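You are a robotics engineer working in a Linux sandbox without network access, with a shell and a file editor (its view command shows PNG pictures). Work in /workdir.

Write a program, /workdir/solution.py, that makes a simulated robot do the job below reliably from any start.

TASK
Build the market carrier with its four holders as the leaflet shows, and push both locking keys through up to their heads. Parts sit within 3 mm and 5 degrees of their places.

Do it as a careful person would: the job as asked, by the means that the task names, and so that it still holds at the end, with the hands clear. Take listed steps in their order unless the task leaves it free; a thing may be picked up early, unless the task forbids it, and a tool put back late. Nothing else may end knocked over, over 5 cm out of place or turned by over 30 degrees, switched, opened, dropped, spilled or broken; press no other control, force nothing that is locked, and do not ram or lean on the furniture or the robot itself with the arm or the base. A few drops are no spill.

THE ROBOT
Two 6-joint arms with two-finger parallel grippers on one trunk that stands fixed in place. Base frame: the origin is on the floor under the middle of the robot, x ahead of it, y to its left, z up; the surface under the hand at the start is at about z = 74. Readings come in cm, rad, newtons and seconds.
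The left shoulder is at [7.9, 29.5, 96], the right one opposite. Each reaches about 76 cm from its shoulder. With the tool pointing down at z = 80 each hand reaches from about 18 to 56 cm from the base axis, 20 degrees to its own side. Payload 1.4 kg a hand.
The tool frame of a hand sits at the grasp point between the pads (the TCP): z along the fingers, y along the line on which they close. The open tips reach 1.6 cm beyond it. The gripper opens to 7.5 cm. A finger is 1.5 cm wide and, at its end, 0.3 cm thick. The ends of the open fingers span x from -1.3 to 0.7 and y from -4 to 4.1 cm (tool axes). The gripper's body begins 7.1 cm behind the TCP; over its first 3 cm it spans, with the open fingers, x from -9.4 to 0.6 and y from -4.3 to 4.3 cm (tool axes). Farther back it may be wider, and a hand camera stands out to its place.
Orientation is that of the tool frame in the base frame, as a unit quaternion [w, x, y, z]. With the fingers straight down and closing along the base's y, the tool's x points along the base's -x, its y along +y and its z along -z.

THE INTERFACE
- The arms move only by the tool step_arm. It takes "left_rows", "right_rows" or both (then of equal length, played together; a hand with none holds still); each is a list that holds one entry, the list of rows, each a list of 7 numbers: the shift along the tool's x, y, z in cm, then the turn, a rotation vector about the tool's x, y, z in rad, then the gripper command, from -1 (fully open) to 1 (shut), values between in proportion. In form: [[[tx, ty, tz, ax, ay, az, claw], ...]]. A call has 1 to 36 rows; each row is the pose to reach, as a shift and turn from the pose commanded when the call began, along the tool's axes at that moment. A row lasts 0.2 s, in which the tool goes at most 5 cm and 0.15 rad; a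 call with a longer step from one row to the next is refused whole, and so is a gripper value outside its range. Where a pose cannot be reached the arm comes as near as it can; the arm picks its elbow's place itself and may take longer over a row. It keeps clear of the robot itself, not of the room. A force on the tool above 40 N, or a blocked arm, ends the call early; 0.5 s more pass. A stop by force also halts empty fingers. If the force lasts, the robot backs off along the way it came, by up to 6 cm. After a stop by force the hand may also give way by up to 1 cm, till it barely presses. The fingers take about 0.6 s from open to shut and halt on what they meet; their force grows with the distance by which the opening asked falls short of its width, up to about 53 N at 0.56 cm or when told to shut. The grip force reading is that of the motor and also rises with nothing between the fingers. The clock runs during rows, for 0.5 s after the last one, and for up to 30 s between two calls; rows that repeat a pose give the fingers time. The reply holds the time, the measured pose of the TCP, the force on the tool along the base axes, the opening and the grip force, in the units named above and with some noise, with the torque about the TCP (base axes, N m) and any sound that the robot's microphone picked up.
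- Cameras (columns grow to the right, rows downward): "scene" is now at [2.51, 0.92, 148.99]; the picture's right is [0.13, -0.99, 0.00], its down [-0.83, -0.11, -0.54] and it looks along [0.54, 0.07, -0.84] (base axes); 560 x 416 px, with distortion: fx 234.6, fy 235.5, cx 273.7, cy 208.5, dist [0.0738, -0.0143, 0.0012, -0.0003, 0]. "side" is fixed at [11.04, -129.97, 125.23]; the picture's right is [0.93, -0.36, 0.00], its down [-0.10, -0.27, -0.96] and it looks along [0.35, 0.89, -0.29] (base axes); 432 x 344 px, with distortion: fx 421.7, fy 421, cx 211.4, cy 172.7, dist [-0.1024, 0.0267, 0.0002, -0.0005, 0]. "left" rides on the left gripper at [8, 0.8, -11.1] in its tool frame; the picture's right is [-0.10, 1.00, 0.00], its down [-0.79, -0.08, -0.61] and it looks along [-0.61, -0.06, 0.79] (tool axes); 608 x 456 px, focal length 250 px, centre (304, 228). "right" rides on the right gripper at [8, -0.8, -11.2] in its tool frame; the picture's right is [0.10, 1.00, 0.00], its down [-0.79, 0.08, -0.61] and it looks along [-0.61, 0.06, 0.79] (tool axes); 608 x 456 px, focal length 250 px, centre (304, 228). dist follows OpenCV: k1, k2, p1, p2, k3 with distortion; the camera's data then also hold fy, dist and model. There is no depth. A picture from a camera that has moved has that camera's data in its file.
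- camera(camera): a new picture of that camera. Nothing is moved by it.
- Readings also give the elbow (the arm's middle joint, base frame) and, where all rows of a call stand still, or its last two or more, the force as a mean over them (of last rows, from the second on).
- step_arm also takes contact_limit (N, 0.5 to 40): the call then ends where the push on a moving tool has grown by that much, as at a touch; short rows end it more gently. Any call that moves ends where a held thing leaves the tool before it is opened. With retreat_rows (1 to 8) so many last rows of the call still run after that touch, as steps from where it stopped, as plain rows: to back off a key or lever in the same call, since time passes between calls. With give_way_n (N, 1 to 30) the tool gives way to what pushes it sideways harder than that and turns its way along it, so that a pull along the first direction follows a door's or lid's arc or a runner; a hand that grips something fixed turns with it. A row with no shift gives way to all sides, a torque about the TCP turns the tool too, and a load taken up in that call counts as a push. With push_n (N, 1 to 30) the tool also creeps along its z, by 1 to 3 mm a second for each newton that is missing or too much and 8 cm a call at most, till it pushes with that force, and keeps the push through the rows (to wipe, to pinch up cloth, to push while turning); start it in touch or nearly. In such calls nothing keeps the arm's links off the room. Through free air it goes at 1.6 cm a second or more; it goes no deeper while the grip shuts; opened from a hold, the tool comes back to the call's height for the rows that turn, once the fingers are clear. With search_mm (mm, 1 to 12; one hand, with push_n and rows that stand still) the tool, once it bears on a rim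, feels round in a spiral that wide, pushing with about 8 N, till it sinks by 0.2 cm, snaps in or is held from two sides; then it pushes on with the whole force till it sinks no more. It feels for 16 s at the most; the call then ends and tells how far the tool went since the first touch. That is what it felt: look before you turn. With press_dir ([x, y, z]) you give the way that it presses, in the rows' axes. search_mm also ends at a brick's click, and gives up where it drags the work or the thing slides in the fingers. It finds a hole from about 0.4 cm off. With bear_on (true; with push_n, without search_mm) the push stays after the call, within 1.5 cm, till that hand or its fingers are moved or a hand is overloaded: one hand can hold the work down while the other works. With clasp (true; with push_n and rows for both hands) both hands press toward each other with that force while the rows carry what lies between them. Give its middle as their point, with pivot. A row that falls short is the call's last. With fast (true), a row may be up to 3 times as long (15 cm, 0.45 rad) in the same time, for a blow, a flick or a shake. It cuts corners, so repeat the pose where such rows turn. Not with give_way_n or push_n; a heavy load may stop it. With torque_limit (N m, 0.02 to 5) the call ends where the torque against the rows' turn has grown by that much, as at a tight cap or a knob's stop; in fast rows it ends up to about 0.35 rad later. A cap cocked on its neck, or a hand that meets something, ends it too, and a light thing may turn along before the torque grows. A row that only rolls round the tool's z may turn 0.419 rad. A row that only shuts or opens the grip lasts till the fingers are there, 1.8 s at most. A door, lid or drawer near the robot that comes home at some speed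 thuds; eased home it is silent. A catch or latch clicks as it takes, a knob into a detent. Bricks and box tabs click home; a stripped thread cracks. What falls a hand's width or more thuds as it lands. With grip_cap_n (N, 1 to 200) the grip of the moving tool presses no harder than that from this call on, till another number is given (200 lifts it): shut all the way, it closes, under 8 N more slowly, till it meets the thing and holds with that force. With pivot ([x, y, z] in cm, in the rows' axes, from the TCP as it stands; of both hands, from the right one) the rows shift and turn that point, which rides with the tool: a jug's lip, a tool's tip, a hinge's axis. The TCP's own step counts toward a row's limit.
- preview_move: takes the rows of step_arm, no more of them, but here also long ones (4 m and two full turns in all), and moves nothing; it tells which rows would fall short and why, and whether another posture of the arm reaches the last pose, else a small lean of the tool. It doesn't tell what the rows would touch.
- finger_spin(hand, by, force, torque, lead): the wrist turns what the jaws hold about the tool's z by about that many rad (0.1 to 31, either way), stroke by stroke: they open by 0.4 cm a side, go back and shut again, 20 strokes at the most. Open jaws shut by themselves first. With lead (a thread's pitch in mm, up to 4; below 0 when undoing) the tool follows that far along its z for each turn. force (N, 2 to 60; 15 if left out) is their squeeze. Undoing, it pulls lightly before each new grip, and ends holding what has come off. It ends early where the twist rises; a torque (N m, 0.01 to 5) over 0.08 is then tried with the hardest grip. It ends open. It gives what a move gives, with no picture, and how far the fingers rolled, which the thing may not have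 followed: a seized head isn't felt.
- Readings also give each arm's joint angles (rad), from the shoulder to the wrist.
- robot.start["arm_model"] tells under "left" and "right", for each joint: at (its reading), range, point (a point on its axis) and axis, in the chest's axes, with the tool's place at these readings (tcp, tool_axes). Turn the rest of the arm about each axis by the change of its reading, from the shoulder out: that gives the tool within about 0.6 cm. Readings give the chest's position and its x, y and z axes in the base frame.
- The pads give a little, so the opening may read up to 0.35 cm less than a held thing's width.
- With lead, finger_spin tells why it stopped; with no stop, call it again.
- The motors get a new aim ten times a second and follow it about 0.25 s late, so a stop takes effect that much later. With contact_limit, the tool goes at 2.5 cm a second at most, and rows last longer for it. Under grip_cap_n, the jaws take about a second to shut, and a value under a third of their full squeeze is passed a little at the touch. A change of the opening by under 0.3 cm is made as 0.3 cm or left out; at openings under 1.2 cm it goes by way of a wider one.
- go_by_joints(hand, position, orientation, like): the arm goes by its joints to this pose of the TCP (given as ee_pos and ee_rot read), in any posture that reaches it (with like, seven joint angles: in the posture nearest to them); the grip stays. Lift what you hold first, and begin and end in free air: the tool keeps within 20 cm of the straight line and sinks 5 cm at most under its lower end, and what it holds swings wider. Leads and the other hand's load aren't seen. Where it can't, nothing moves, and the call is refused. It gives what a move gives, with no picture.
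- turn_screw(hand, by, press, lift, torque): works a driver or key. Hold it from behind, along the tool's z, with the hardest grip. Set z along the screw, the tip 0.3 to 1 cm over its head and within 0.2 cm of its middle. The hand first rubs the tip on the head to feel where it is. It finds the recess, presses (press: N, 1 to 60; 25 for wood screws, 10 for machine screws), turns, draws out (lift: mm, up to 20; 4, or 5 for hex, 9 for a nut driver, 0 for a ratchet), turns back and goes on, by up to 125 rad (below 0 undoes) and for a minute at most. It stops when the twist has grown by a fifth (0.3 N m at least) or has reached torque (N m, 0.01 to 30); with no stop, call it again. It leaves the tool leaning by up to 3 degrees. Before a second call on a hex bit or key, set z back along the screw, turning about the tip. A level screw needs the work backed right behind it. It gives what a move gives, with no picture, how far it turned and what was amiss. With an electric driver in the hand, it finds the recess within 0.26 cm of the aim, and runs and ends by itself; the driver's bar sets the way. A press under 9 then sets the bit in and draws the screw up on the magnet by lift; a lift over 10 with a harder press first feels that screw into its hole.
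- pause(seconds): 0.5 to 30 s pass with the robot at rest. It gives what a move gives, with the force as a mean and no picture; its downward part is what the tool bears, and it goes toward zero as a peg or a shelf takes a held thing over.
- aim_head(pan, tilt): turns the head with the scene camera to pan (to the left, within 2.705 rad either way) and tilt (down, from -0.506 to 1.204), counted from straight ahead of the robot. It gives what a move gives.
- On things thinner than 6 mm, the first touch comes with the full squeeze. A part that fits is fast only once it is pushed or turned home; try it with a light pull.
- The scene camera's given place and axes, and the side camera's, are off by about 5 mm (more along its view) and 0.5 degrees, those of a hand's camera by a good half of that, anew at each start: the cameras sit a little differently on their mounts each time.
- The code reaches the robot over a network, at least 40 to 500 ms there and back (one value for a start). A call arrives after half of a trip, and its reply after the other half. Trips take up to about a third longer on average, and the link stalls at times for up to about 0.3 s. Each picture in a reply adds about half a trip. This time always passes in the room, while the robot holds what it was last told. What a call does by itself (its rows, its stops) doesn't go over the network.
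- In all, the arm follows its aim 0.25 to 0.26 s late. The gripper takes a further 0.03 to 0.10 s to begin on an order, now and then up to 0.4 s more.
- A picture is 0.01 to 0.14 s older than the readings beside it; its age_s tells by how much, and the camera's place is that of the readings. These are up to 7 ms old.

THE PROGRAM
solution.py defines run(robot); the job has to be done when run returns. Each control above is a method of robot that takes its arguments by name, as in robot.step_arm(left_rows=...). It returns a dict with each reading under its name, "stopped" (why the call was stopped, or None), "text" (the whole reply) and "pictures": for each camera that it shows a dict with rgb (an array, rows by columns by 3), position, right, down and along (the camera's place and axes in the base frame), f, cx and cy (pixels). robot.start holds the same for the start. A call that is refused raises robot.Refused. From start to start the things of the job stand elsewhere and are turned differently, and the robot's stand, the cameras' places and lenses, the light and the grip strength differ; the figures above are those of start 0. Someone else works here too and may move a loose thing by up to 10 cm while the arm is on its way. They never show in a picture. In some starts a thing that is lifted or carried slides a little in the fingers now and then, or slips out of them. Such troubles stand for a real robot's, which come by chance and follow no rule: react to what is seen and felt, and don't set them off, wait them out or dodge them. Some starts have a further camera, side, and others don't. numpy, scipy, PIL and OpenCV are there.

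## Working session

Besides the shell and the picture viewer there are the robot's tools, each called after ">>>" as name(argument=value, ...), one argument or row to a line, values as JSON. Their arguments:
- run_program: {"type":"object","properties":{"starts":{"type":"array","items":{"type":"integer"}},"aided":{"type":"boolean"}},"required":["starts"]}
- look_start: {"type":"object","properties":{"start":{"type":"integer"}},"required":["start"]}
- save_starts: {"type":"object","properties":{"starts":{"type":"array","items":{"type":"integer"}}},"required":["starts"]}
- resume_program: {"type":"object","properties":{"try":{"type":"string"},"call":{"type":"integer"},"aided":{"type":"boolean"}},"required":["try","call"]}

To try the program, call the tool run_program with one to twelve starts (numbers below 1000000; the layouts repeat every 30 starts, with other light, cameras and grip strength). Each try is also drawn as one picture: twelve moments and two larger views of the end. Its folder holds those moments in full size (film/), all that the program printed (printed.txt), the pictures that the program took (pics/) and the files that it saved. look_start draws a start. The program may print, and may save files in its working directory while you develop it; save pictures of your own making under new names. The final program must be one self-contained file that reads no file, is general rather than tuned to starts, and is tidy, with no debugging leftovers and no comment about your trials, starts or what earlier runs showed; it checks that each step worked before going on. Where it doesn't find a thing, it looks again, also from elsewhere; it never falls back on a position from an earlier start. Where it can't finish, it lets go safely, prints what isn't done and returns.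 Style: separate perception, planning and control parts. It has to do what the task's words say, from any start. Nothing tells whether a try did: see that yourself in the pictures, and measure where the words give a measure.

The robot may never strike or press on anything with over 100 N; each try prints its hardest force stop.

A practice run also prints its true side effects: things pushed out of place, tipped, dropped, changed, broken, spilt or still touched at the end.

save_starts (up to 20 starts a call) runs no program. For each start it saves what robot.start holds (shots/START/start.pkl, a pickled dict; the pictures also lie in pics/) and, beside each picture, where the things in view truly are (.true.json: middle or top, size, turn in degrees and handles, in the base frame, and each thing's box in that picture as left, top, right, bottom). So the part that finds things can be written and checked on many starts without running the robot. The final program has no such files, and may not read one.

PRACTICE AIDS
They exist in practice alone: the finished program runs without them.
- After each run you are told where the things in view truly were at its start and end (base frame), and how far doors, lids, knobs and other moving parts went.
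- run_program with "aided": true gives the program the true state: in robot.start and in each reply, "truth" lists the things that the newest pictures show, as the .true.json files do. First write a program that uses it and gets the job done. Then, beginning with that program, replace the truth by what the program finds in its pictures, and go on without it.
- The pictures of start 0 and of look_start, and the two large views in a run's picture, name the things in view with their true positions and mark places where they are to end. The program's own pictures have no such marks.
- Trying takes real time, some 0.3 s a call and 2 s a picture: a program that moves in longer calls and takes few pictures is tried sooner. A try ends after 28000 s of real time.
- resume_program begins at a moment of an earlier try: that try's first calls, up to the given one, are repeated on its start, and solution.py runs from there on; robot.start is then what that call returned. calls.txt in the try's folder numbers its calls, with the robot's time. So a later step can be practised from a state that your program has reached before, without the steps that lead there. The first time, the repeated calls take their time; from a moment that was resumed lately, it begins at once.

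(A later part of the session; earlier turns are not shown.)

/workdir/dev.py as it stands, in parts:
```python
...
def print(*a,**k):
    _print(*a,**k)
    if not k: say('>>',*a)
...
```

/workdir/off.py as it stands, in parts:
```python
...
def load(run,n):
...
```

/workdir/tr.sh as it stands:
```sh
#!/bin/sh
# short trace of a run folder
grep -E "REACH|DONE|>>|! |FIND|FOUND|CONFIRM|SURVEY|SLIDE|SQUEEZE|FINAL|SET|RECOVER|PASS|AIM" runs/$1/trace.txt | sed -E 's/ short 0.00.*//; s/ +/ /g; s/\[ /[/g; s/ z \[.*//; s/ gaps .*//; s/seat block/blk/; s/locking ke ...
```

>>> run_program(
  starts=[161,170,172,173,174,175,176,178,179,180,181,182],
  aided=true,
)

```text
start 161: the program ran to its end; ended at 1495 s after 910 calls; force stops 0; side effects: none; picture: runs/052_start161/film.png
truly, at the start (base frame, cm): carrier floor middle [57.2, -6.4, 74.9], turned -90.0 degrees; long divider middle [54.8, -24.3, 77.4], turned 0.0 degrees; long divider middle [54.8, -28.5, 77.4], turned 0.0 degrees; long divider middle [54.8, -32.7, 77.4], turned 0.0 degrees; cross divider middle [54.8, -36.9, 77.0], turned 0.0 degrees; carrier upright middle [34.9, -32.8, 85.3], turned 151.0 degrees; locking key middle [34.5, 5.6, 74.9], turned -158.0 degrees; carrier upright middle [69.8, -33.5, 85.3], turned 166.0 degrees; locking key middle [41.0, 15.2, 74.9], turned -78.0 degrees; handle bar middle [41.2, -3.7, 74.8], turned -92.0 degrees; stall card middle [40.0, -30.6, 77.9], turned -90.0 degrees; seat block middle [39.3, 31.0, 75.6], turned 42.0 degrees; market holder middle [51.7, 31.9, 81.9], turned 0.0 degrees; market holder middle [53.0, 14.6, 81.9], turned -2.0 degrees; seat block middle [43.6, 22.5, 75.6], turned -22.0 degrees; market holder middle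 [65.3, 18.6, 81.9], turned 15.0 degrees
truly, at the end (base frame, cm): carrier floor middle [46.4, -7.0, 74.9], turned -92.0 degrees; long divider middle [55.8, -7.4, 77.4], turned 88.0 degrees; long divider middle [37.0, -6.6, 77.4], turned 88.0 degrees; long divider middle [46.4, -7.0, 77.4], turned 88.0 degrees; cross divider middle [46.3, -7.0, 77.8], turned -2.0 degrees; carrier upright middle [46.9, 4.8, 85.8], turned 88.0 degrees; locking key middle [46.9, 4.5, 96.1], turned 88.0 degrees; carrier upright middle [45.9, -18.7, 85.8], turned -92.0 degrees; locking key middle [45.9, -18.4, 96.2], turned -92.0 degrees; handle bar middle [46.3, -6.9, 94.4], turned -92.0 degrees; stall card middle [46.4, -6.9, 96.7], turned -92.0 degrees; seat block middle [51.6, -1.6, 76.4], turned 88.0 degrees; market holder middle [51.4, -1.7, 83.7], turned -3.0 degrees; seat block middle [41.6, -1.2, 76.4], turned 88.0 degrees; market holder middle [51.0, -12.7, 83.7], turned -3.0 degrees; seat block middle [41.1, -12.4, 76.4], turned -92.0 degrees
calls 910 t 1494.8

start 170: the program ran to its end; ended at 1713 s after 944 calls; force stops 0; side effects: none; picture: runs/052_start170/film.png
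truly, at the start (base frame, cm): carrier floor middle [55.7, 7.3, 74.9], turned -93.0 degrees; long divider middle [54.8, -14.3, 77.4], turned 0.0 degrees; long divider middle [54.8, -18.5, 77.4], turned 0.0 degrees; long divider middle [54.8, -22.7, 77.4], turned 0.0 degrees; cross divider middle [54.8, -26.9, 77.0], turned 0.0 degrees; carrier upright middle [69.2, -23.6, 85.3], turned -39.0 degrees; locking key middle [34.5, 12.0, 74.9], turned 119.0 degrees; carrier upright middle [72.4, -17.2, 85.3], turned 96.0 degrees; locking key middle [33.5, -14.1, 74.9], turned -117.0 degrees; handle bar middle [40.3, 7.8, 74.8], turned -88.0 degrees; stall card middle [40.0, -20.6, 77.9], turned -90.0 degrees; seat block middle [63.2, 38.8, 75.6], turned -174.0 degrees; market holder middle [49.4, 51.6, 81.9], turned -48.0 degrees; seat block middle [35.0, 50.3, 75.6], turned -103.0 degrees; market holder middle [52.8, 28.1, 81.9], turned -4.0 degrees; seat block middle [36.1, 39.0, 75.6], turned -70.0 degrees
truly, at the end (base frame, cm): carrier floor middle [46.1, 4.7, 74.9], turned -93.0 degrees; long divider middle [55.5, 4.3, 77.4], turned 87.0 degrees; long divider middle [36.7, 5.1, 77.4], turned 87.0 degrees; long divider middle [46.1, 4.6, 77.4], turned 87.0 degrees; cross divider middle [46.0, 4.7, 77.8], turned -3.0 degrees; carrier upright middle [45.5, -7.1, 85.8], turned 87.0 degrees; locking key middle [46.6, 16.1, 96.2], turned 87.0 degrees; carrier upright middle [46.7, 16.5, 85.8], turned 87.0 degrees; locking key middle [45.5, -6.8, 96.1], turned -93.0 degrees; handle bar middle [46.0, 4.7, 94.4], turned -93.0 degrees; stall card middle [46.0, 4.7, 96.7], turned -92.0 degrees; seat block middle [41.4, 10.5, 76.4], turned 87.0 degrees; market holder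 middle [51.3, 10.1, 83.7], turned 178.0 degrees; seat block middle [50.8, -1.1, 76.4], turned -93.0 degrees; market holder middle [50.7, -1.0, 83.7], turned -3.0 degrees; seat block middle [51.4, 10.0, 76.4], turned 87.0 degrees
Mishap: a thing was not where it had been
calls 944 t 1712.5

start 172: the program ran to its end; ended at 1794 s after 1016 calls; force stops 0; side effects: none; picture: runs/052_start172/film.png
truly, at the start (base frame, cm): carrier floor middle [46.0, 1.3, 74.9], turned -90.0 degrees; long divider middle [47.5, -17.7, 77.4], turned -1.0 degrees; long divider middle [47.4, -21.9, 77.4], turned -1.0 degrees; long divider middle [47.3, -26.1, 77.4], turned -1.0 degrees; cross divider middle [47.2, -30.3, 77.0], turned -1.0 degrees; carrier upright middle [49.7, -46.1, 85.3], turned -178.0 degrees; locking key middle [25.8, 13.6, 74.9], turned 91.0 degrees; carrier upright middle [39.0, -42.9, 85.3], turned 127.0 degrees; locking key middle [24.8, -13.2, 74.9], turned 88.0 degrees; handle bar middle [30.6, 1.5, 74.8], turned -90.0 degrees; stall card middle [32.5, -23.7, 77.9], turned -91.0 degrees; seat block middle [23.1, 28.6, 75.6], turned 115.0 degrees; market holder middle [31.6, 47.4, 81.9], turned 117.0 degrees; seat block middle [38.0, 36.0, 75.6], turned -113.0 degrees; market holder middle [40.2, 25.2, 81.9], turned 3.0 degrees; seat block middle [48.7, 46.5, 75.6], turned -87.0 degrees
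truly, at the end (base frame, cm): carrier floor middle [46.0, 1.3, 74.9], turned -90.0 degrees; long divider middle [55.3, 1.3, 77.4], turned 90.0 degrees; long divider middle [45.9, 1.3, 77.4], turned 90.0 degrees; long divider middle [36.5, 1.3, 77.4], turned 90.0 degrees; cross divider middle [45.9, 1.3, 77.8], turned 0.0 degrees; carrier upright middle [46.0, -10.5, 85.8], turned -90.0 degrees; locking key middle [46.0, -10.2, 96.1], turned -90.0 degrees; carrier upright middle [45.9, 13.1, 85.8], turned 90.0 degrees; locking key middle [45.9, 12.8, 96.2], turned 90.0 degrees; handle bar middle [45.9, 1.2, 94.4], turned -90.0 degrees; stall card middle [45.9, 1.3, 96.7], turned -90.0 degrees; seat block middle [50.9, 6.9, 76.4], turned -90.0 degrees; market holder middle [41.0, 6.9, 83.7], turned -2.0 degrees; seat block middle [41.0, 6.9, 76.4], turned 90.0 degrees; market holder middle [50.8, 6.9, 83.7], turned 0.0 degrees; seat block middle [41.0, -4.3, 76.4], turned 90.0 degrees
Mishap: the left arm was stopped
Mishap: the right arm was stopped
Mishap: the right arm was stopped
calls 1016 t 1794.0

start 173: the simulator could not run this start; take another

start 174: the program ran to its end; ended at 1025 s after 605 calls; force stops 0; side effects: none; picture: runs/052_start174/film.png
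truly, at the start (base frame, cm): carrier floor middle [56.4, -1.5, 74.9], turned -94.0 degrees; long divider middle [55.3, -23.9, 77.4], turned 3.0 degrees; long divider middle [55.5, -28.1, 77.4], turned 3.0 degrees; long divider middle [55.8, -32.3, 77.4], turned 3.0 degrees; cross divider middle [56.0, -36.5, 77.0], turned 3.0 degrees; carrier upright middle [32.3, -36.0, 85.3], turned 91.0 degrees; locking key middle [34.3, -27.1, 74.9], turned -27.0 degrees; carrier upright middle [49.7, -20.3, 85.3], turned -120.0 degrees; locking key middle [33.0, -4.8, 74.9], turned -35.0 degrees; handle bar middle [40.1, -4.1, 74.8], turned -91.0 degrees; stall card middle [40.8, -31.0, 77.9], turned -87.0 degrees; seat block middle [42.8, 18.2, 75.6], turned -95.0 degrees; market holder middle [51.9, 33.2, 81.9], turned -11.0 degrees; seat block middle [38.0, 42.2, 75.6], turned 45.0 degrees; market holder middle [52.2, 19.3, 81.9], turned -1.0 degrees; seat block middle [42.1, 28.2, 75.6], turned -72.0 degrees
truly, at the end (base frame, cm): carrier floor middle [48.7, -2.7, 74.9], turned -93.0 degrees; long divider middle [39.3, -2.1, 77.4], turned 87.0 degrees; long divider middle [58.1, -3.1, 77.4], turned 87.0 degrees; long divider middle [48.7, -2.6, 77.4], turned 87.0 degrees; cross divider middle [48.7, -2.7, 77.8], turned -3.0 degrees; carrier upright middle [32.3, -36.0, 85.3], turned 91.0 degrees; locking key middle [34.3, -27.1, 74.9], turned -27.0 degrees; carrier upright middle [49.7, -20.3, 85.3], turned -120.0 degrees; locking key middle [33.0, -4.8, 74.9], turned -35.0 degrees; handle bar middle [45.2, -49.4, 74.8], turned -176.0 degrees; stall card middle [40.8, -31.0, 77.9], turned -87.0 degrees; seat block middle [53.4, -8.5, 76.4], turned -94.0 degrees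; market holder middle [53.3, -8.4, 83.7], turned -4.0 degrees; seat block middle [43.4, -8.0, 76.4], turned -94.0 degrees; market holder middle [53.9, 2.8, 83.7], turned -3.0 degrees; seat block middle [54.0, 2.7, 76.4], turned -93.0 degrees
Mishap: a thing was not where it had been
Mishap: the left arm fell short
Mishap: no clear path for the left arm
Mishap: no clear path for the left arm
Mishap: no clear path for the left arm
Mishap: no clear path for the left arm
Mishap: no clear path for the left arm
Mishap: no clear path for the left arm
Mishap: no clear path for the left arm
Mishap: no clear path for the left arm
Not finished: no clear path for the left arm. Still to be fitted: upright, upright, handle bar, locking key, locking key, stall card.
calls 605 t 1025.4

start 175: the program ran to its end; ended at 2109 s after 1127 calls; force stops 0; side effects: none; picture: runs/052_start175/film.png
truly, at the start (base frame, cm): carrier floor middle [45.2, 2.4, 74.9], turned -89.0 degrees; long divider middle [47.5, -20.2, 77.4], turned -10.0 degrees; long divider middle [46.8, -24.4, 77.4], turned -10.0 degrees; long divider middle [46.1, -28.5, 77.4], turned -10.0 degrees; cross divider middle [45.4, -32.6, 77.0], turned -10.0 degrees; carrier upright middle [28.6, -13.7, 76.3], turned 94.0 degrees; locking key middle [21.6, 4.0, 74.9], turned 77.0 degrees; carrier upright middle [61.3, -17.8, 75.4], turned -160.0 degrees; locking key middle [22.2, -6.9, 74.9], turned 90.0 degrees; handle bar middle [27.6, 0.7, 74.8], turned -86.0 degrees; stall card middle [31.8, -24.0, 77.9], turned -99.0 degrees; seat block middle [29.1, 35.3, 75.6], turned -170.0 degrees; market holder middle [39.4, 36.7, 81.9], turned -19.0 degrees; seat block middle [46.9, 50.6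, 75.6], turned -39.0 degrees; market holder middle [33.9, 23.8, 81.9], turned -1.0 degrees; seat block middle [29.1, 48.9, 75.6], turned -94.0 degrees
truly, at the end (base frame, cm): carrier floor middle [45.2, 2.4, 74.9], turned -89.0 degrees; long divider middle [54.7, 2.5, 77.4], turned -89.0 degrees; long divider middle [45.3, 2.4, 77.4], turned 91.0 degrees; long divider middle [35.9, 2.2, 77.4], turned 91.0 degrees; cross divider middle [45.3, 2.4, 77.8], turned 1.0 degrees; carrier upright middle [44.9, 14.2, 85.8], turned -89.0 degrees; locking key middle [45.4, -9.1, 96.2], turned -89.0 degrees; carrier upright middle [45.5, -9.4, 85.8], turned -89.0 degrees; locking key middle [44.9, 13.9, 96.1], turned 91.0 degrees; handle bar middle [45.2, 2.5, 94.4], turned -89.0 degrees; stall card middle [45.2, 2.4, 96.7], turned -88.0 degrees; seat block middle [50.1, 8.1, 76.4], turned -89.0 degrees; market holder middle [49.9, 8.2, 83.7], turned 1.0 degrees; seat block middle [40.3, -3.3, 76.4], turned -89.0 degrees; market holder middle [50.4, -2.9, 83.7], turned 1.0 degrees; seat block middle [50.3, -3.1, 76.4], turned 91.0 degrees
Mishap: the left arm was stopped
Mishap: the right arm was stopped
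calls 1127 t 2108.8

start 176: the program ran to its end; ended at 1486 s after 924 calls; force stops 0; side effects: none; picture: runs/052_start176/film.png
truly, at the start (base frame, cm): carrier floor middle [45.9, 2.9, 74.9], turned -94.0 degrees; long divider middle [42.4, -18.3, 77.4], turned -3.0 degrees; long divider middle [42.1, -22.5, 77.4], turned -3.0 degrees; long divider middle [41.9, -26.7, 77.4], turned -3.0 degrees; cross divider middle [41.6, -30.8, 77.0], turned -3.0 degrees; carrier upright middle [59.8, -30.8, 85.3], turned -93.0 degrees; locking key middle [24.4, 1.7, 74.9], turned -103.0 degrees; carrier upright middle [59.2, -21.7, 85.3], turned -28.0 degrees; locking key middle [25.1, -11.4, 74.9], turned 14.0 degrees; handle bar middle [30.6, 6.5, 74.8], turned -90.0 degrees; stall card middle [27.2, -23.7, 77.9], turned -93.0 degrees; seat block middle [33.3, 30.7, 75.6], turned -94.0 degrees; market holder middle [34.7, 52.5, 81.9], turned -51.0 degrees; seat block middle [25.5, 40.9, 75.6], turned 32.0 degrees; market holder middle [41.8, 31.5, 81.9], turned 2.0 degrees; seat block middle [54.9, 41.3, 75.6], turned 171.0 degrees
truly, at the end (base frame, cm): carrier floor middle [45.9, 2.9, 74.9], turned -94.0 degrees; long divider middle [55.3, 2.3, 77.4], turned 86.0 degrees; long divider middle [45.9, 3.0, 77.4], turned 86.0 degrees; long divider middle [36.6, 3.7, 77.4], turned 86.0 degrees; cross divider middle [46.0, 3.0, 77.8], turned -4.0 degrees; carrier upright middle [46.8, 14.7, 85.8], turned -94.0 degrees; locking key middle [45.0, -8.5, 96.1], turned -94.0 degrees; carrier upright middle [45.0, -8.8, 85.8], turned 86.0 degrees; locking key middle [46.8, 14.4, 96.1], turned 86.0 degrees; handle bar middle [45.9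, 3.0, 94.4], turned -94.0 degrees; stall card middle [45.9, 3.1, 96.7], turned -94.0 degrees; seat block middle [40.5, -2.2, 76.4], turned -95.0 degrees; market holder middle [40.5, -2.1, 83.7], turned 176.0 degrees; seat block middle [51.3, 8.1, 76.4], turned 85.0 degrees; market holder middle [50.3, -2.9, 83.7], turned -5.0 degrees; seat block middle [50.4, -3.0, 76.4], turned 86.0 degrees
Mishap: the left arm was stopped
calls 924 t 1485.8

start 178: the program ran to its end; ended at 1489 s after 918 calls; force stops 0; side effects: none; picture: runs/052_start178/film.png
truly, at the start (base frame, cm): carrier floor middle [45.3, 1.7, 74.9], turned -89.0 degrees; long divider middle [44.8, -19.3, 77.4], turned 0.0 degrees; long divider middle [44.8, -23.5, 77.4], turned 0.0 degrees; long divider middle [44.8, -27.7, 77.4], turned 0.0 degrees; cross divider middle [44.8, -31.9, 77.0], turned 0.0 degrees; carrier upright middle [47.6, -44.1, 85.3], turned -163.0 degrees; locking key middle [24.2, 1.0, 74.9], turned 79.0 degrees; carrier upright middle [50.3, -14.8, 85.3], turned 106.0 degrees; locking key middle [23.6, -20.8, 74.9], turned -117.0 degrees; handle bar middle [30.1, -0.6, 74.8], turned -92.0 degrees; stall card middle [30.0, -25.6, 77.9], turned -90.0 degrees; seat block middle [32.7, 20.7, 75.6], turned 60.0 degrees; market holder middle [43.0, 37.8, 81.9], turned -134.0 degrees; seat block middle [30.9, 36.3, 75.6], turned -85.0 degrees; market holder middle [41.7, 24.1, 81.9], turned 0.0 degrees; seat block middle [28.9, 48.4, 75.6], turned 140.0 degrees
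truly, at the end (base frame, cm): carrier floor middle [45.3, 1.7, 74.9], turned -89.0 degrees; long divider middle [54.7, 1.9, 77.4], turned 91.0 degrees; long divider middle [45.3, 1.7, 77.4], turned 91.0 degrees; long divider middle [35.9, 1.5, 77.4], turned 91.0 degrees; cross divider middle [45.2, 1.7, 77.8], turned 1.0 degrees; carrier upright middle [45.4, -10.1, 85.8], turned -89.0 degrees; locking key middle [45.1, 13.2, 96.1], turned 91.0 degrees; carrier upright middle [45.1, 13.5, 85.8], turned 91.0 degrees; locking key middle [45.4, -9.8, 96.2], turned -89.0 degrees; handle bar middle [45.3, 1.7, 94.4], turned 91.0 degrees; stall card middle [45.3, 1.7, 96.7], turned -89.0 degrees; seat block middle [40.2, 7.2, 76.4], turned 91.0 degrees; market holder middle [50.2, -3.8, 83.7], turned -179.0 degrees; seat block middle [40.4, -4.0, 76.4], turned -89.0 degrees; market holder middle [50.1, 7.4, 83.7], turned 0.0 degrees; seat block middle [50.2, 7.4, 76.4], turned 90.0 degrees
Mishap: the long divider's seat is out of reach
Mishap: a thing was not where it had been
calls 918 t 1489.1

start 179: the program ran to its end; ended at 1765 s after 1097 calls; force stops 0; side effects: none; picture: runs/052_start179/film.png
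truly, at the start (base frame, cm): carrier floor middle [56.0, -3.5, 74.9], turned -90.0 degrees; long divider middle [52.6, -22.2, 77.4], turned 4.0 degrees; long divider middle [52.9, -26.4, 77.4], turned 4.0 degrees; long divider middle [53.2, -30.6, 77.4], turned 4.0 degrees; cross divider middle [53.5, -34.8, 77.0], turned 4.0 degrees; carrier upright middle [70.1, -45.1, 85.3], turned -107.0 degrees; locking key middle [43.2, 21.0, 74.9], turned -98.0 degrees; carrier upright middle [42.4, -48.0, 85.3], turned -47.0 degrees; locking key middle [34.1, -14.6, 74.9], turned 78.0 degrees; handle bar middle [40.6, -3.5, 74.8], turned -90.0 degrees; stall card middle [38.3, -29.5, 77.9], turned -86.0 degrees; seat block middle [33.9, 3.9, 75.6], turned 23.0 degrees; market holder middle [40.7, 41.5, 81.9], turned -112.0 degrees; seat block middle [68.9, 28.7, 75.6], turned 124.0 degrees; market holder middle [53.2, 19.0, 81.9], turned -2.0 degrees; seat block middle [51.4, 34.8, 75.6], turned -113.0 degrees
truly, at the end (base frame, cm): carrier floor middle [46.2, -0.8, 74.9], turned -90.0 degrees; long divider middle [55.6, -0.8, 77.4], turned 90.0 degrees; long divider middle [36.9, -0.8, 77.4], turned 90.0 degrees; long divider middle [46.3, -0.8, 77.4], turned 90.0 degrees; cross divider middle [46.3, -0.8, 77.8], turned 0.0 degrees; carrier upright middle [46.2, 11.1, 85.8], turned -90.0 degrees; locking key middle [46.2, -12.2, 96.2], turned -90.0 degrees; carrier upright middle [46.2, -12.5, 85.8], turned 90.0 degrees; locking key middle [46.2, 10.7, 96.1], turned 90.0 degrees; handle bar middle [46.2, -0.7, 94.4], turned -90.0 degrees; stall card middle [46.3, -0.7, 96.7], turned -90.0 degrees; seat block middle [51.2, 4.8, 76.4], turned -90.0 degrees; market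 holder middle [41.1, -6.2, 83.7], turned -180.0 degrees; seat block middle [41.2, 4.8, 76.4], turned 90.0 degrees; market holder middle [51.2, -6.3, 83.7], turned -1.0 degrees; seat block middle [41.2, -6.3, 76.4], turned 90.0 degrees
Mishap: the right arm was stopped
calls 1097 t 1764.5

start 180: the program ran to its end; ended at 2080 s after 1068 calls; force stops 0; side effects: none; picture: runs/052_start180/film.png
truly, at the start (base frame, cm): carrier floor middle [58.6, -2.7, 74.9], turned -90.0 degrees; long divider middle [55.4, -25.8, 77.4], turned -7.0 degrees; long divider middle [54.8, -30.0, 77.4], turned -7.0 degrees; long divider middle [54.3, -34.2, 77.4], turned -7.0 degrees; cross divider middle [53.7, -38.3, 77.0], turned -7.0 degrees; carrier upright middle [70.7, -43.1, 85.3], turned -15.0 degrees; locking key middle [35.8, -15.2, 74.9], turned 160.0 degrees; carrier upright middle [51.1, -50.9, 85.3], turned 61.0 degrees; locking key middle [35.5, 3.9, 74.9], turned 4.0 degrees; handle bar middle [41.7, -4.7, 74.8], turned -90.0 degrees; stall card middle [39.8, -30.2, 77.9], turned -97.0 degrees; seat block middle [38.0, 35.9, 75.6], turned -81.0 degrees; market holder middle [50.1, 31.7, 81.9], turned 19.0 degrees; seat block middle [45.4, 46.3, 75.6], turned 162.0 degrees; market holder middle [49.3, 18.3, 81.9], turned 3.0 degrees; seat block middle [37.1, 22.7, 75.6], turned 172.0 degrees
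truly, at the end (base frame, cm): carrier floor middle [47.5, -0.3, 74.9], turned -94.0 degrees; long divider middle [56.9, -1.0, 77.4], turned 86.0 degrees; long divider middle [38.2, 0.3, 77.4], turned 86.0 degrees; long divider middle [47.5, -0.4, 77.4], turned 86.0 degrees; cross divider middle [47.6, -0.4, 77.8], turned -4.0 degrees; carrier upright middle [46.7, -12.1, 85.8], turned 86.0 degrees; locking key middle [46.7, -11.8, 96.2], turned -94.0 degrees; carrier upright middle [48.2, 11.5, 85.8], turned 86.0 degrees; locking key middle [48.2, 11.2, 96.2], turned 86.0 degrees; handle bar middle [47.5, -0.2, 94.4], turned -94.0 degrees; stall card middle [47.4, -0.2, 96.7], turned -93.0 degrees; seat block middle [42.2, -5.5, 76.4], turned 86.0 degrees; market holder middle [52.7, 5.0, 83.7], turned -4.0 degrees; seat block middle [42.9, 5.6, 76.4], turned 86.0 degrees; market holder middle [52.0, -6.3, 83.7], turned -4.0 degrees; seat block middle [52.8, 4.9, 76.4], turned 86.0 degrees
Mishap: a thing was not where it had been
calls 1068 t 2079.5

start 181: the program ran to its end; ended at 720 s after 398 calls; force stops 0; side effects: none; picture: runs/052_start181/film.png
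truly, at the start (base frame, cm): carrier floor middle [51.7, 4.8, 74.9], turned -90.0 degrees; long divider middle [43.1, -15.4, 77.4], turned 0.0 degrees; long divider middle [43.1, -19.6, 77.4], turned 0.0 degrees; long divider middle [43.1, -23.8, 77.4], turned 0.0 degrees; cross divider middle [43.1, -28.0, 77.0], turned 0.0 degrees; carrier upright middle [61.2, -38.5, 85.3], turned -14.0 degrees; locking key middle [28.4, 15.2, 74.9], turned 33.0 degrees; carrier upright middle [53.8, -41.2, 85.3], turned 158.0 degrees; locking key middle [28.7, -1.5, 74.9], turned 10.0 degrees; handle bar middle [35.0, 7.1, 74.8], turned -88.0 degrees; stall card middle [28.3, -21.7, 77.9], turned -90.0 degrees; seat block middle [59.4, 43.9, 75.6], turned -68.0 degrees; market holder middle [47.9, 41.3, 81.9], turned -2.0 degrees; seat block middle [38.4, 44.3, 75.6], turned 19.0 degrees; market holder middle [44.5, 26.4, 81.9], turned -18.0 degrees; seat block middle [36.4, 52.9, 75.6], turned 40.0 degrees
truly, at the end (base frame, cm): carrier floor middle [45.7, 3.3, 74.9], turned -90.0 degrees; long divider middle [55.2, 3.3, 77.4], turned -90.0 degrees; long divider middle [45.7, 3.3, 77.4], turned 90.0 degrees; long divider middle [36.3, 3.2, 77.4], turned 90.0 degrees; cross divider middle [43.1, -28.0, 77.0], turned 0.0 degrees; carrier upright middle [61.2, -38.5, 85.3], turned -14.0 degrees; locking key middle [28.4, 15.2, 74.9], turned 33.0 degrees; carrier upright middle [53.8, -41.2, 85.3], turned 158.0 degrees; locking key middle [28.7, -1.5, 74.9], turned 10.0 degrees; handle bar middle [56.3, 50.1, 74.8], turned -14.0 degrees; stall card middle [28.3, -21.7, 77.9], turned -90.0 degrees; seat block middle [50.8, -2.2, 76.4], turned -90.0 degrees; market holder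 middle [47.9, 41.3, 81.9], turned -2.0 degrees; seat block middle [40.7, 8.9, 76.4], turned -89.0 degrees; market holder middle [44.5, 26.4, 81.9], turned -18.0 degrees; seat block middle [50.7, 8.9, 76.4], turned -90.0 degrees
Mishap: no way to take the cross divider
Mishap: no way to take the cross divider
Mishap: no way to take the cross divider
Mishap: no way to take the cross divider
Mishap: no way to take the cross divider
Mishap: no way to take the cross divider
Mishap: no way to take the cross divider
Mishap: no way to take the cross divider
Mishap: no way to take the cross divider
Not finished: no way to take the cross divider. Still to be fitted: cross divider, holder, holder, holder, holder, upright, upright, handle bar, locking key, locking key, stall card.
calls 398 t 697.3

start 182: the program ran to its end; ended at 1850 s after 996 calls; force stops 0; side effects: none; picture: runs/052_start182/film.png
truly, at the start (base frame, cm): carrier floor middle [41.5, 7.9, 74.9], turned -93.0 degrees; long divider middle [37.8, -13.1, 77.4], turned 0.0 degrees; long divider middle [37.8, -17.3, 77.4], turned 0.0 degrees; long divider middle [37.8, -21.5, 77.4], turned 0.0 degrees; cross divider middle [37.8, -25.7, 77.0], turned 0.0 degrees; carrier upright middle [54.5, -29.1, 85.3], turned 101.0 degrees; locking key middle [19.0, 14.1, 74.9], turned -51.0 degrees; carrier upright middle [50.9, -40.3, 85.3], turned -132.0 degrees; locking key middle [19.3, 22.3, 74.9], turned 97.0 degrees; handle bar middle [25.6, 6.5, 74.8], turned -90.0 degrees; stall card middle [23.0, -19.4, 77.9], turned -90.0 degrees; seat block middle [69.3, 42.9, 75.6], turned -99.0 degrees; market holder middle [37.4, 44.7, 81.9], turned 11.0 degrees; seat block middle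 [26.5, 27.8, 75.6], turned -94.0 degrees; market holder middle [36.7, 29.1, 81.9], turned 0.0 degrees; seat block middle [25.5, 47.7, 75.6], turned 55.0 degrees
truly, at the end (base frame, cm): carrier floor middle [41.5, 7.8, 74.9], turned -93.0 degrees; long divider middle [51.0, 7.3, 77.4], turned -93.0 degrees; long divider middle [41.5, 7.9, 77.4], turned 87.0 degrees; long divider middle [32.2, 8.4, 77.4], turned 87.0 degrees; cross divider middle [41.6, 7.9, 77.8], turned -3.0 degrees; carrier upright middle [42.1, 19.7, 85.8], turned 87.0 degrees; locking key middle [40.9, -3.6, 96.2], turned -93.0 degrees; carrier upright middle [40.9, -3.9, 85.8], turned -93.0 degrees; locking key middle [42.1, 19.3, 96.1], turned 87.0 degrees; handle bar middle [41.5, 7.9, 94.4], turned 87.0 degrees; stall card middle [41.5, 7.9, 96.7], turned -92.0 degrees; seat block middle [36.2, 2.5, 76.4], turned -93.0 degrees; market holder middle [46.1, 2.0, 83.7], turned -3.0 degrees; seat block middle [46.8, 13.2, 76.4], turned -93.0 degrees; market holder middle [36.7, 13.7, 83.7], turned -4.0 degrees; seat block middle [46.2, 2.0, 76.4], turned 87.0 degrees
calls 996 t 1850.2
```

```bash
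cd /workdir; cp bak/solution_051.py solution.py; ./tr.sh 052_start174 | tail -22; tail -40 runs/052_start174/trace.txt | cut -c1-220; ls runs/052_start174/*.pkl | tail -5
```

```text
#601 upright [31.3 -35.2 86. ] left c1.64 w4.6 [0. 0. 12.]
 ! 605 None {'left hand out of reach, approached as far as the arm can': "row 22 (row 22: the arm can't take that pose from this posture; short by 1.0 cm and 0.017 rad)"}
>> Mishap: the left arm fell short
RECOVER #605
>> Mishap: no clear path for the left arm
RECOVER #605
>> Mishap: no clear path for the left arm
RECOVER #605
>> Mishap: no clear path for the left arm
RECOVER #605
>> Mishap: no clear path for the left arm
RECOVER #605
>> Mishap: no clear path for the left arm
RECOVER #605
>> Mishap: no clear path for the left arm
RECOVER #605
>> Mishap: no clear path for the left arm
RECOVER #605
>> Mishap: no clear path for the left arm
>> Not finished: no clear path for the left arm. Still to be fitted: upright, upright, handle bar, key, locking key, stall card.
>> calls 605 t 1025.4

  INSERT [5.6 5.  1.8] z [ 0.9 -0.1 -0.5]
    o249l 88/106 fl - #577 [9.0 6.7 121.6|0.4 -0.8 0.2]  
    o250s 46/60 fl 54/69 #578 [9.0 7.1 121.4|0.5 -0.8 0.2]  
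  AIM #580 left [45.  8. 98.]
    o251l 90/107 fl 13/14 #581 [7.7 9.6 59.4|0.5 -0.3 -0.1]  
    o252s 36/49 fl 46/59 #582 [7.8 9.9 59.3|0.6 -0.4 -0.2]  
    o253l 90/107 fl 12/13 #584 [7.6 9.6 59.3|0.5 -0.3 -0.1]  
    o254r 91/115 fl 74/98 #585 [7.8 10.4 59.4|0.7 -0.4 -0.1]  
   try 1
    o255l 90/107 fl 18/20 #587 [3.8 1.3 26.0|0.3 -0.5 0.4]  
    o256r 115/145 fl 79/102 #588 [3.8 1.3 26.0|0.3 -0.5 0.4]  
    start #593 [0.4 -0.4 27.2|-0.1 0.1 0.2]  
    o257l 92/107 fl 26/31 #595 [0.1 0.3 0.5|-0.1 -0.1 -0.3]  
    o258r 95/124 fl 82/99 #596 [0.2 0.7 0.3|0.0 -0.2 -0.3]  
    worked True #596 [0.2 0.7 0.3|0.0 -0.2 -0.3]  F[-1.  1.  6.]
    o259l 143/168 fl 27/32 #600 [-0.1 -0.1 -0.1|0.0 0.1 -0.1]  
    o260r 111/142 fl 84/99 #601 [0.0 0.3 -0.1|-0.0 0.1 -0.2]  
  DONE holder tries 1 short 0.00
REACH #601 t1008 upright [ 31.3 -35.2  86. ] left c1.64 w4.6 [ 0.  0. 12.] z [-0.  -1.  -0.3]
    o261s 66/78 fl 65/82 #604
    ! 605 None {'left hand out of reach, approached as far as the arm can': "row 22 (row 22: the arm can't take that pose from this posture; short by 1.0 cm and 0.017 rad)"}
>> Mishap: the left arm fell short
RECOVER #605
>> Mishap: no clear path for the left arm
RECOVER #605
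>> Mishap: no clear path for the left arm
RECOVER #605
>> Mishap: no clear path for the left arm
RECOVER #605
>> Mishap: no clear path for the left arm
RECOVER #605
>> Mishap: no clear path for the left arm
RECOVER #605
>> Mishap: no clear path for the left arm
RECOVER #605
>> Mishap: no clear path for the left arm
RECOVER #605
>> Mishap: no clear path for the left arm
>> Not finished: no clear path for the left arm. Still to be fitted: upright, upright, handle bar, locking key, locking key, stall card.
>> calls 605 t 1025.4
runs/052_start174/s0458.pkl
runs/052_start174/s0495.pkl
runs/052_start174/s0534.pkl
runs/052_start174/s0562.pkl
runs/052_start174/s0601.pkl
```

```bash
cd /workdir; ./tr.sh 052_start181 | tail -22; ls runs/052_start181/*.pkl | tail -14; cat src/f0_arm.py | sed -n 1,196p
```

```text
#311 long [40.8 -20.2 79.2] right c0.76 w0.8 [-1.6 0. 3.7] ok1
#351 long [44. -24.4 79.2] right c0.70 w0.8 [1.6 0. 3.7] ok1
>> Mishap: no way to take the cross
RECOVER #388
>> Mishap: no way to take the cross
RECOVER #391
>> Mishap: no way to take the cross
RECOVER #392
>> Mishap: no way to take the cross
RECOVER #393
>> Mishap: no way to take the cross
RECOVER #394
>> Mishap: no way to take the cross
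RECOVER #395
>> Mishap: no way to take the cross
RECOVER #396
>> Mishap: no way to take the cross
RECOVER #397
>> Mishap: no way to take the cross
>> Not finished: no way to take the cross. Still to be fitted: cross divider, holder, holder, holder, holder, upright, upright, handle bar, key, locking key, stall card.
>> calls 398 t 697.3

runs/052_start181/s0191.pkl
runs/052_start181/s0231.pkl
runs/052_start181/s0273.pkl
runs/052_start181/s0311.pkl
runs/052_start181/s0351.pkl
runs/052_start181/s0388.pkl
runs/052_start181/s0391.pkl
runs/052_start181/s0392.pkl
runs/052_start181/s0393.pkl
runs/052_start181/s0394.pkl
runs/052_start181/s0395.pkl
runs/052_start181/s0396.pkl
runs/052_start181/s0397.pkl
runs/052_start181/s0398.pkl
# ======================================================================================
# Control: driving the arms
# ======================================================================================

class Trouble(Exception):
    """A move or a step did not work out; the message says which."""


def read_pose(reply, hand):
    w, x, y, z = reply[hand + "_ee_rot"]
    return pose(Rotation.from_quat([x, y, z, w]).as_matrix(), reply[hand + "_ee_pos"])


class Friction:
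    """How far each joint comes to rest short of its command, learned from the moves so far."""

    def __init__(self):
        self.weights = 1e-3 * np.array([(5.5, 0, 0), (4, 2, 0), (10, 1, -0.7), (14, 0, 0), (15, 0, 0), (13, 0, 0)])
        self.covariance = np.tile(np.diag(np.array([5e-3, 1e-3, 0.7e-3]) ** 2), (6, 1, 1))

    @staticmethod
    def features(q, way):
        torques = gravity_torques(q)
        return np.stack([way, way * np.abs(torques), torques], -1)

    def lag(self, q, way):
        return (self.features(q, way) * self.weights).sum(-1)

    def learn(self, q, way, lag):
        features = self.features(q, way) * (np.abs(way) > 0.95)[:, None]
        reach = np.einsum("jab,jb->ja", self.covariance, features)
        gain = reach / ((reach * features).sum(1) + 4.5e-3 ** 2)[:, None]
        self.weights += gain * np.clip(lag - self.lag(q, way), -0.015, 0.015)[:, None]
        self.covariance -= gain[:, :, None] * reach[:, None]


class Arm:
    """One arm. It is commanded in motor angles, which go to the robot as rows of tool poses.

    The joints are springs with friction, so each command leads the posture that it is meant to give.
    """

    STIFFNESS = np.array([80.0, 80.0, 80.0, 20.0, 20.0, 20.0])
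    SUBSETS = np.array(list(itertools.product((0.0, 1.0), repeat=6)))

    def __init__(self, rig, hand, reply):
        self.rig, self.hand, self.side = rig, hand, SIDE[hand]
        self.aim = read_pose(reply, hand)
        self.q, self.drive, self.way = joint_angles(self.side, self.aim), np.zeros(6), np.zeros(6)
        self.friction = Friction()
        self.read(reply)
        self.opening, self.was_stopped = self.gap, False

    def read(self, reply):
        self.reading = read_pose(reply, self.hand)
        q = joint_angles(self.side, self.reading)
        self.drive = np.clip(self.drive + np.where(np.abs(q - self.q) > 0.0015, (q - self.q) / 0.0025, 0), -1, 1)
        self.q, self.gap = q, reply[self.hand + "_finger_gap"]
        self.force = np.array(reply[self.hand + "_contact_force"])
        self.readings = list(reply[self.hand + "_joint angles"])

    @property
    def model(self):
        return self.rig.scene.arms[self.hand]

    @property
    def command(self):
        return joint_angles(self.side, self.aim)

    def tool(self):
        return self.model.tool(self.q, self.drive)

    def jacobian(self, q, point):
        """Shift of a point that rides on the tool, and the tool's turn (rows), for each joint (columns)."""
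        return adjoint(shift(*-point)) @ self.model.twists(q)

    def flexure(self, q, point, force):
        """How far the commands have to lead for the tool to exert this force at the point."""
        return self.jacobian(q, point)[:3].T @ force / 100 / self.STIFFNESS

    def load_flexure(self, q):
        load = self.rig.scene.held(self.hand)
        if load is None:
            return np.zeros(6)
        return self.flexure(q, apply(self.model.tool(q) @ load.local, load.shape.middle), UP * load.shape.weight)

    def lag(self, q, way):
        return self.friction.lag(q, way) + self.load_flexure(q)

    def play(self, postures, **options):
        """Command these motor angles, one to a row."""
        poses = [self.aim]
        for T in link_poses(self.side, np.clip(postures, Q_LOW + 0.01, Q_HIGH - 0.01))[3]:
            distance, angle = separation(poses[-1], T)
            count = int(max(distance / 4.8, angle / 0.145)) + 1
            poses += list(blend(poses[-1], T, np.arange(1, count + 1) / count))
        claw = np.clip(1 - 2 * self.opening / FULL_GAP, -1, 1)
        for first in range(1, len(poses), 36):
            batch = np.array(poses[first:first + 36])
            rows = np.c_[to_vector(inverse(self.aim) @ batch), np.full(len(batch), claw)]
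            try:
                reply = self.rig.robot.step_arm(**{self.hand + "_rows": [rows.tolist()]}, **options)
            except self.rig.robot.Refused as refusal:
                raise Trouble(f"a move of the {self.hand} arm was refused: {refusal}") from refusal
            self.aim = batch[-1]
            self.rig.note(reply)
            if reply["stopped"] or any("out of reach" in key for key in reply):
                self.aim, self.way, self.was_stopped = self.reading, np.zeros(6), True
                raise Trouble(f"the {self.hand} arm " + ("was stopped" if reply["stopped"] else "fell short"))

    def commands(self, postures):
        """Commands that take the joints through these motor angles, and the way that each goes last."""
        rest, way, out = self.q, self.way, []
        surplus = np.clip(self.command - rest - self.lag(rest, way), -0.008, 0.008) * np.abs(way)
        for q in postures:
            step = np.where(np.abs(q - rest) > 0.0012, q - rest, 0)
            surplus = surplus * (step * way >= 0) * np.exp(-np.abs(step) / 0.1)
            rest, way = rest + step, np.where(step, np.sign(step), way)
            out.append(rest + self.lag(rest, way) + surplus)
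        return np.array(out), way

    def follow(self, postures, **options):
        """Pass through these motor angles and come to rest."""
        start = self.q
        commands, self.way = self.commands(postures)
        self.play(np.vstack([commands, commands[-1:]]), **options)
        if len(postures) > 3 and self.rig.scene.held(self.hand) is None:
            moving = np.abs(postures[-1] - postures[-3]) > 0.005
            self.friction.learn(self.q, self.way * moving * (travel(start, self.q) > 10), self.command - self.q)

    def postures(self, tools):
        """Motor angles for a run of tool poses, with the joints' play taken up as they go."""
        q = self.model.solve(tools, self.drive)
        if limit_margin(q).min() < 0:
            raise Trouble(f"a pose is out of the {self.hand} arm's reach")
        steps = np.diff(np.vstack([self.q, q]), axis=0) / 0.0025
        drives = list(itertools.accumulate(steps, lambda drive, step: np.clip(drive + step, -1, 1), initial=self.drive))
        return self.model.solve(tools, np.array(drives[1:]))

    def glide(self, *stops, step=0.6, **options):
        """Take the tool on straight lines through these poses."""
        self.follow(self.postures(lines([self.tool(), *stops], step)), **options)

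    def bear(self, tools, points, forces):
        """Take the tool through these poses while it exerts the forces at the points."""
        postures = self.postures(tools)
        commands, self.way = self.commands(postures)
        commands += [self.flexure(*row) for row in zip(postures, points, forces)]
        self.play(np.vstack([commands, commands[-1:]]))

    def settle(self, target, point, tolerance=0.1, lever=3.0, rounds=5, plumb=0.4):
        """Nudge the joints till the tool is at the target, above all at the point.

        A miss in height counts by the factor plumb, and a turn like a shift at the lever's end.
        A joint that breaks loose jumps a little, so each round moves only those that promise a gain.
        """
        weights = np.array([1, 1, plumb, lever, lever, lever])
        for _ in range(rounds):
            miss = weights * to_vector(shift(*-point) @ target @ inverse(self.tool()) @ shift(*point))
            if np.linalg.norm(miss) < tolerance:
                break
            rows = weights[:, None] * self.jacobian(self.q, point)
            parts = rows * self.SUBSETS[:, None]
            steps = np.linalg.solve(parts.transpose(0, 2, 1) @ parts + 2 * np.eye(6), (miss @ parts)[..., None])[..., 0]
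            scatter = self.SUBSETS * 0.002 * np.linalg.norm(rows, axis=0)
            best = np.argmin(((miss - steps @ rows.T) ** 2).sum(1) + (scatter ** 2).sum(1))
            if best == 0:
                break
            step = steps[best]
            back = (step * self.way <= 0) & (self.SUBSETS[best] > 0)
            self.way = np.where(back, np.sign(step), self.way)
            goal = np.where(back, self.q + self.lag(self.q, self.way), self.command)
            self.play([goal + step - self.model.errors[ArmModel.PLAY] * back * (self.way - self.drive)] * 2)

    def relax(self):
        """Stay as it is, without bearing on anything."""
        self.way = np.zeros(6)
        self.play([self.q + self.lag(self.q, self.way)] * 2)

    def keep_aim(self):
        """Set the robot's commanded pose outright where it has parted from the aim. The hand has to be in free air.

        That happens at a stop, and without a word where the robot keeps a row clear of its own body.
        """
        if self.was_stopped or np.abs(self.command - self.q - self.lag(self.q, self.way)).max() > 0.022:
            aim = link_poses(self.side, np.clip(self.q + self.lag(self.q, np.zeros(6)), Q_LOW + 0.01, Q_HIGH - 0.01))[3]
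            x, y, z, w = Rotation.from_matrix(aim[:3, :3]).as_quat()
            with contextlib.suppress(self.rig.robot.Refused):
                self.rig.note(self.rig.robot.go_by_joints(hand=self.hand, position=aim[:3, 3].tolist(),
                                                          orientation=[w, x, y, z], like=self.readings))
                self.aim, self.way, self.was_stopped = aim, np.zeros(6), False

    def set_opening(self, opening, **options):
        self.opening = opening
        self.play([self.command] * 4, **options)
```

```bash
cd /workdir; cat src/e0_collision.py; cat > q46.py <<'EOF'
from off import *
L=pickle.load(open('runs/052_start174/log.pkl','rb'))
for l in L[-8:]: print(l[0],l[1],[np.round(v,2) if hasattr(v,'shape') and v.size<8 else getattr(v,'shape',v) for v in l[2:]])
EOF
python3 q46.py; grep -n "log" dev.py | head; tail -6 runs/052_start174/calls.txt
```

```text
# ======================================================================================
# Planning: clearances and paths
# ======================================================================================

class Obstacles:
    """Oriented boxes, and the gaps that moving spheres keep from them."""

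    def __init__(self, boxes):
        self.to_box = inverse(np.array([T for T, _ in boxes])).astype(np.float32)
        self.half = np.array([half for _, half in boxes], np.float32)

    def gaps(self, T, spheres, reach=4.0):
        """Least gap, at most reach, of spheres that ride on each of the poses T (n, 4, 4)."""
        T, spheres = T.astype(np.float32), spheres.astype(np.float32)
        middle = (spheres[:, :3].min(0) + spheres[:, :3].max(0)) / 2
        extent = (np.linalg.norm(spheres[:, :3] - middle, axis=1) + spheres[:, 3]).max()
        local = np.abs(apply(self.to_box, apply(T, middle)))
        box, at = np.nonzero(np.linalg.norm(np.maximum(local - self.half[:, None], 0), axis=2) < extent + reach)
        out = np.full(len(T), reach)
        for i in range(0, len(box), 2000):
            b, a = box[i:i + 2000], at[i:i + 2000]
            rel = self.to_box[b] @ T[a]
            over = np.abs(rel[:, :3, :3] @ spheres[:, :3].T + rel[:, :3, 3:]) - self.half[b][:, :, None]
            gap = np.sqrt((np.maximum(over, 0) ** 2).sum(1)) + np.minimum(over.max(1), 0) - spheres[:, 3]
            np.minimum.at(out, a, gap.min(1))
        return out


def grown(spheres, by):
    return spheres + (0, 0, 0, by)


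class Space:
    """The room that one arm has to move in, with its fingers' gap and what it carries."""

    PALM_MARGIN, LIMB_MARGIN, ROBOT_MARGIN = 0.4, 0.8, 0.5

    def __init__(self, model, boxes, robot_boxes, gap, load=None):
        self.model = model
        self.things = Obstacles(boxes)
        self.robot, self.trunk = Obstacles(robot_boxes), Obstacles(TRUNK)
        hand = hand_spheres(gap)
        self.fingers = hand[:2 * len(FINGER)]
        self.fingers[self.fingers[:, 2] < -4, 3] += self.PALM_MARGIN / 2
        self.load = load

    def hand_gaps(self, tools, reach=4.0):
        """Gaps of the hand alone at tool poses (n, 4, 4)."""
        return np.minimum(self.things.gaps(tools, self.fingers, reach),
                          self.things.gaps(tools, grown(PALM, self.PALM_MARGIN), reach))

    def body_gaps(self, links, reach=4.0):
        """Gaps of the arm's limbs to the things, and of the whole arm to the robot."""
        gaps = [self.things.gaps(T, grown(s, self.LIMB_MARGIN), reach) for T, s in zip(links, LIMB_SPHERES)]
        outer = LIMB_SPHERES[1:] + [np.vstack([PALM, self.fingers[::4]])]
        gaps += [self.robot.gaps(T, grown(s, self.ROBOT_MARGIN), reach) for T, s in zip(links[1:], outer)]
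        own_arm = Obstacles(LIMB_BOXES[0])
        gaps.append(own_arm.gaps(inverse(links[0]) @ links[3], grown(outer[-1], 0.5), reach))
        return np.min(gaps, 0)

    def gaps(self, q, reach=4.0, with_load=True):
        """Least gap of arm, hand and load at motor angles (n, 6); negative where out of reach.

        The robot keeps the hand off its trunk by where the motors have it, so that counts too.
        """
        q = np.atleast_2d(q)
        out = np.full(len(q), -1.0)
        valid = limit_margin(q) > 0
        if valid.any():
            links = self.model.links(q[valid])
            gaps = [self.hand_gaps(links[3], reach), self.body_gaps(links, reach),
                    self.trunk.gaps(link_poses(self.model.side, q[valid])[3], grown(np.vstack([PALM, self.fingers]), 0.6), reach)]
            if with_load and self.load is not None:
                gaps += [self.things.gaps(links[3], self.load, reach), self.robot.gaps(links[3], self.load, reach)]
                gaps += [Obstacles(b).gaps(inverse(T) @ links[3], self.load, reach)
                         for T, b in zip(links[:2], LIMB_BOXES)]
            out[valid] = np.min(gaps, 0)
        return out


def between(a, b, step):
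    return np.linspace(a, b, int(travel(a, b) / step) + 2)


def find_path(space, start, goal, rng, margin, tries=300):
    """Postures from start to goal joined by clear straight joint moves, or None.

    The gap asked for grows from what either end has up to the margin.
    """
    end_gaps = np.minimum(space.gaps(np.array([start, goal])), margin) - 0.15

    def clear_part(a, b):
        q = between(a, b, 1.6)
        wanted = np.minimum(margin, np.minimum(end_gaps[0] + 0.12 * travel(start, q),
                                               end_gaps[1] + 0.12 * travel(goal, q)))
        bad = np.flatnonzero((space.gaps(q, margin + 0.1) < wanted) | (limit_margin(q) <= 0))
        bad = bad[bad > 0]
        return (q[bad[0] - 1], False) if len(bad) else (b, True)

    def grow(tree, target, limit):
        near = int(np.argmin(travel(np.array([q for q, _ in tree]), target)))
        origin = tree[near][0]
        aim = origin + (target - origin) * min(1.0, limit / max(travel(origin, target), 1e-6))
        reached, whole = clear_part(origin, aim)
        if whole or travel(origin, reached) > 1.0:
            tree.append((reached, near))
            return reached, whole
        return None, False

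    def branch(tree):
        out, i = [], len(tree) - 1
        while i is not None:
            out.append(tree[i][0])
            i = tree[i][1]
        return out

    if clear_part(start, goal)[1]:
        return [start, goal]
    trees = [(start, None)], [(goal, None)]
    for tree, end in zip(trees, (start, goal)):
        above = space.model.solve(np.array([shift(z=height) for height in range(4, 24, 4)]) @ space.model.tool(end))
        for q in above:
            if limit_margin(q) < 0.05 or not grow(tree, q, np.inf)[1]:
                break
    raised = np.array([0, -0.3, -0.1, -0.1, 0, 0])
    for n in range(tries):
        a, b = trees[n % 2], trees[1 - n % 2]
        middle = start + (goal - start) * rng.uniform(-0.1, 1.1) + raised
        target = np.clip(middle + rng.normal(size=6) * (0.25 + n / 300), Q_LOW + 0.05, Q_HIGH - 0.05)
        new, _ = grow(a, target, 22.0)
        if new is not None and grow(b, new, np.inf)[1]:
            path = branch(trees[0])[::-1] + branch(trees[1])[1:]
            break
    else:
        return None
    for _ in range(30):
        i, j = np.sort(rng.integers(0, len(path) - 1, 2))
        a = path[i] + (path[i + 1] - path[i]) * rng.uniform()
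        b = path[j] + (path[j + 1] - path[j]) * rng.uniform()
        if j > i and clear_part(a, b)[1]:
            path = path[:i + 1] + [a, b] + path[j + 1:]
    short = [path[0]]
    while len(path) > 1:
        k = next((k for k in range(len(path) - 1, 1, -1) if clear_part(path[0], path[k])[1]), 1)
        path = path[k:]
        short.append(path[0])
    return short


592 left [array([ 0.68,  0.19,  2.18, -0.24,  2.07,  0.34]), array([ 0.67,  0.18,  2.18, -0.2 ,  2.06,  0.34]), array([ 1.,  1.,  1., -1.,  1., -1.]), array([0.3, 0.5, 1.5]), 0.7, 'holder']
593 left [array([ 0.68,  0.14,  2.18, -0.24,  2.07,  0.37]), array([ 0.67,  0.17,  2.18, -0.2 ,  2.06,  0.35]), array([ 1., -1.,  1., -1.,  1.,  1.]), array([ 3.9, -2.6, -2.3]), 0.7, 'holder']
594 left [array([ 0.68,  0.26,  2.25, -0.31,  2.04,  0.34]), array([ 0.67,  0.23,  2.23, -0.31,  2.05,  0.34]), array([ 1.,  1.,  1., -1., -1., -1.]), array([-0.9,  1.1,  5.7]), 0.7, 'holder']
597 left [array([ 0.67,  0.22,  2.22, -0.33,  2.05,  0.35]), array([ 0.67,  0.23,  2.23, -0.31,  2.05,  0.35]), array([0., 0., 0., 0., 0., 0.]), array([-0.3,  0.7, -1.2]), 0.7, 'holder']
598 left [array([ 0.67,  0.22,  2.22, -0.33,  2.05,  0.35]), array([ 0.67,  0.23,  2.23, -0.31,  2.05,  0.35]), array([0., 0., 0., 0., 0., 0.]), array([-0.3, -0.1, -1.9]), 2.6, None]
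599 left [array([ 0.8 , -0.08,  2.36, -0.08,  2.17,  0.44]), array([ 0.8 , -0.06,  2.35, -0.1 ,  2.15,  0.43]), array([ 1., -1.,  1.,  1.,  1.,  1.]), array([ 3.1, -2.8, -0.1]), 2.6, None]
602 left [array([-0.01, -0.61,  1.88,  0.71,  1.56, -0.01]), array([-0.  , -0.6 ,  1.9 ,  0.7 ,  1.57, -0.  ]), array([-1., -1., -1.,  1., -1., -1.]), array([ 1. , -2.3, -3. ]), 2.6, None]
603 right [array([-0.01, -0.61,  1.89,  0.71,  1.58,  0.01]), array([ 0.  , -0.59,  1.89,  0.7 ,  1.58,  0.01]), array([-1., -1., -1.,  1.,  1.,  1.]), array([ 0.1,  1.3, -2.7]), 0.0, None]
107:    finally: pickle.dump(LOG,open('log.pkl','wb')); print('calls',spy.n,'t',spy.t)
600 1008.5 s camera
601 1008.9 s camera
602 1013.4 s step_arm
603 1019.9 s step_arm
604 1019.9 s camera
605 1025.4 s step_arm
```

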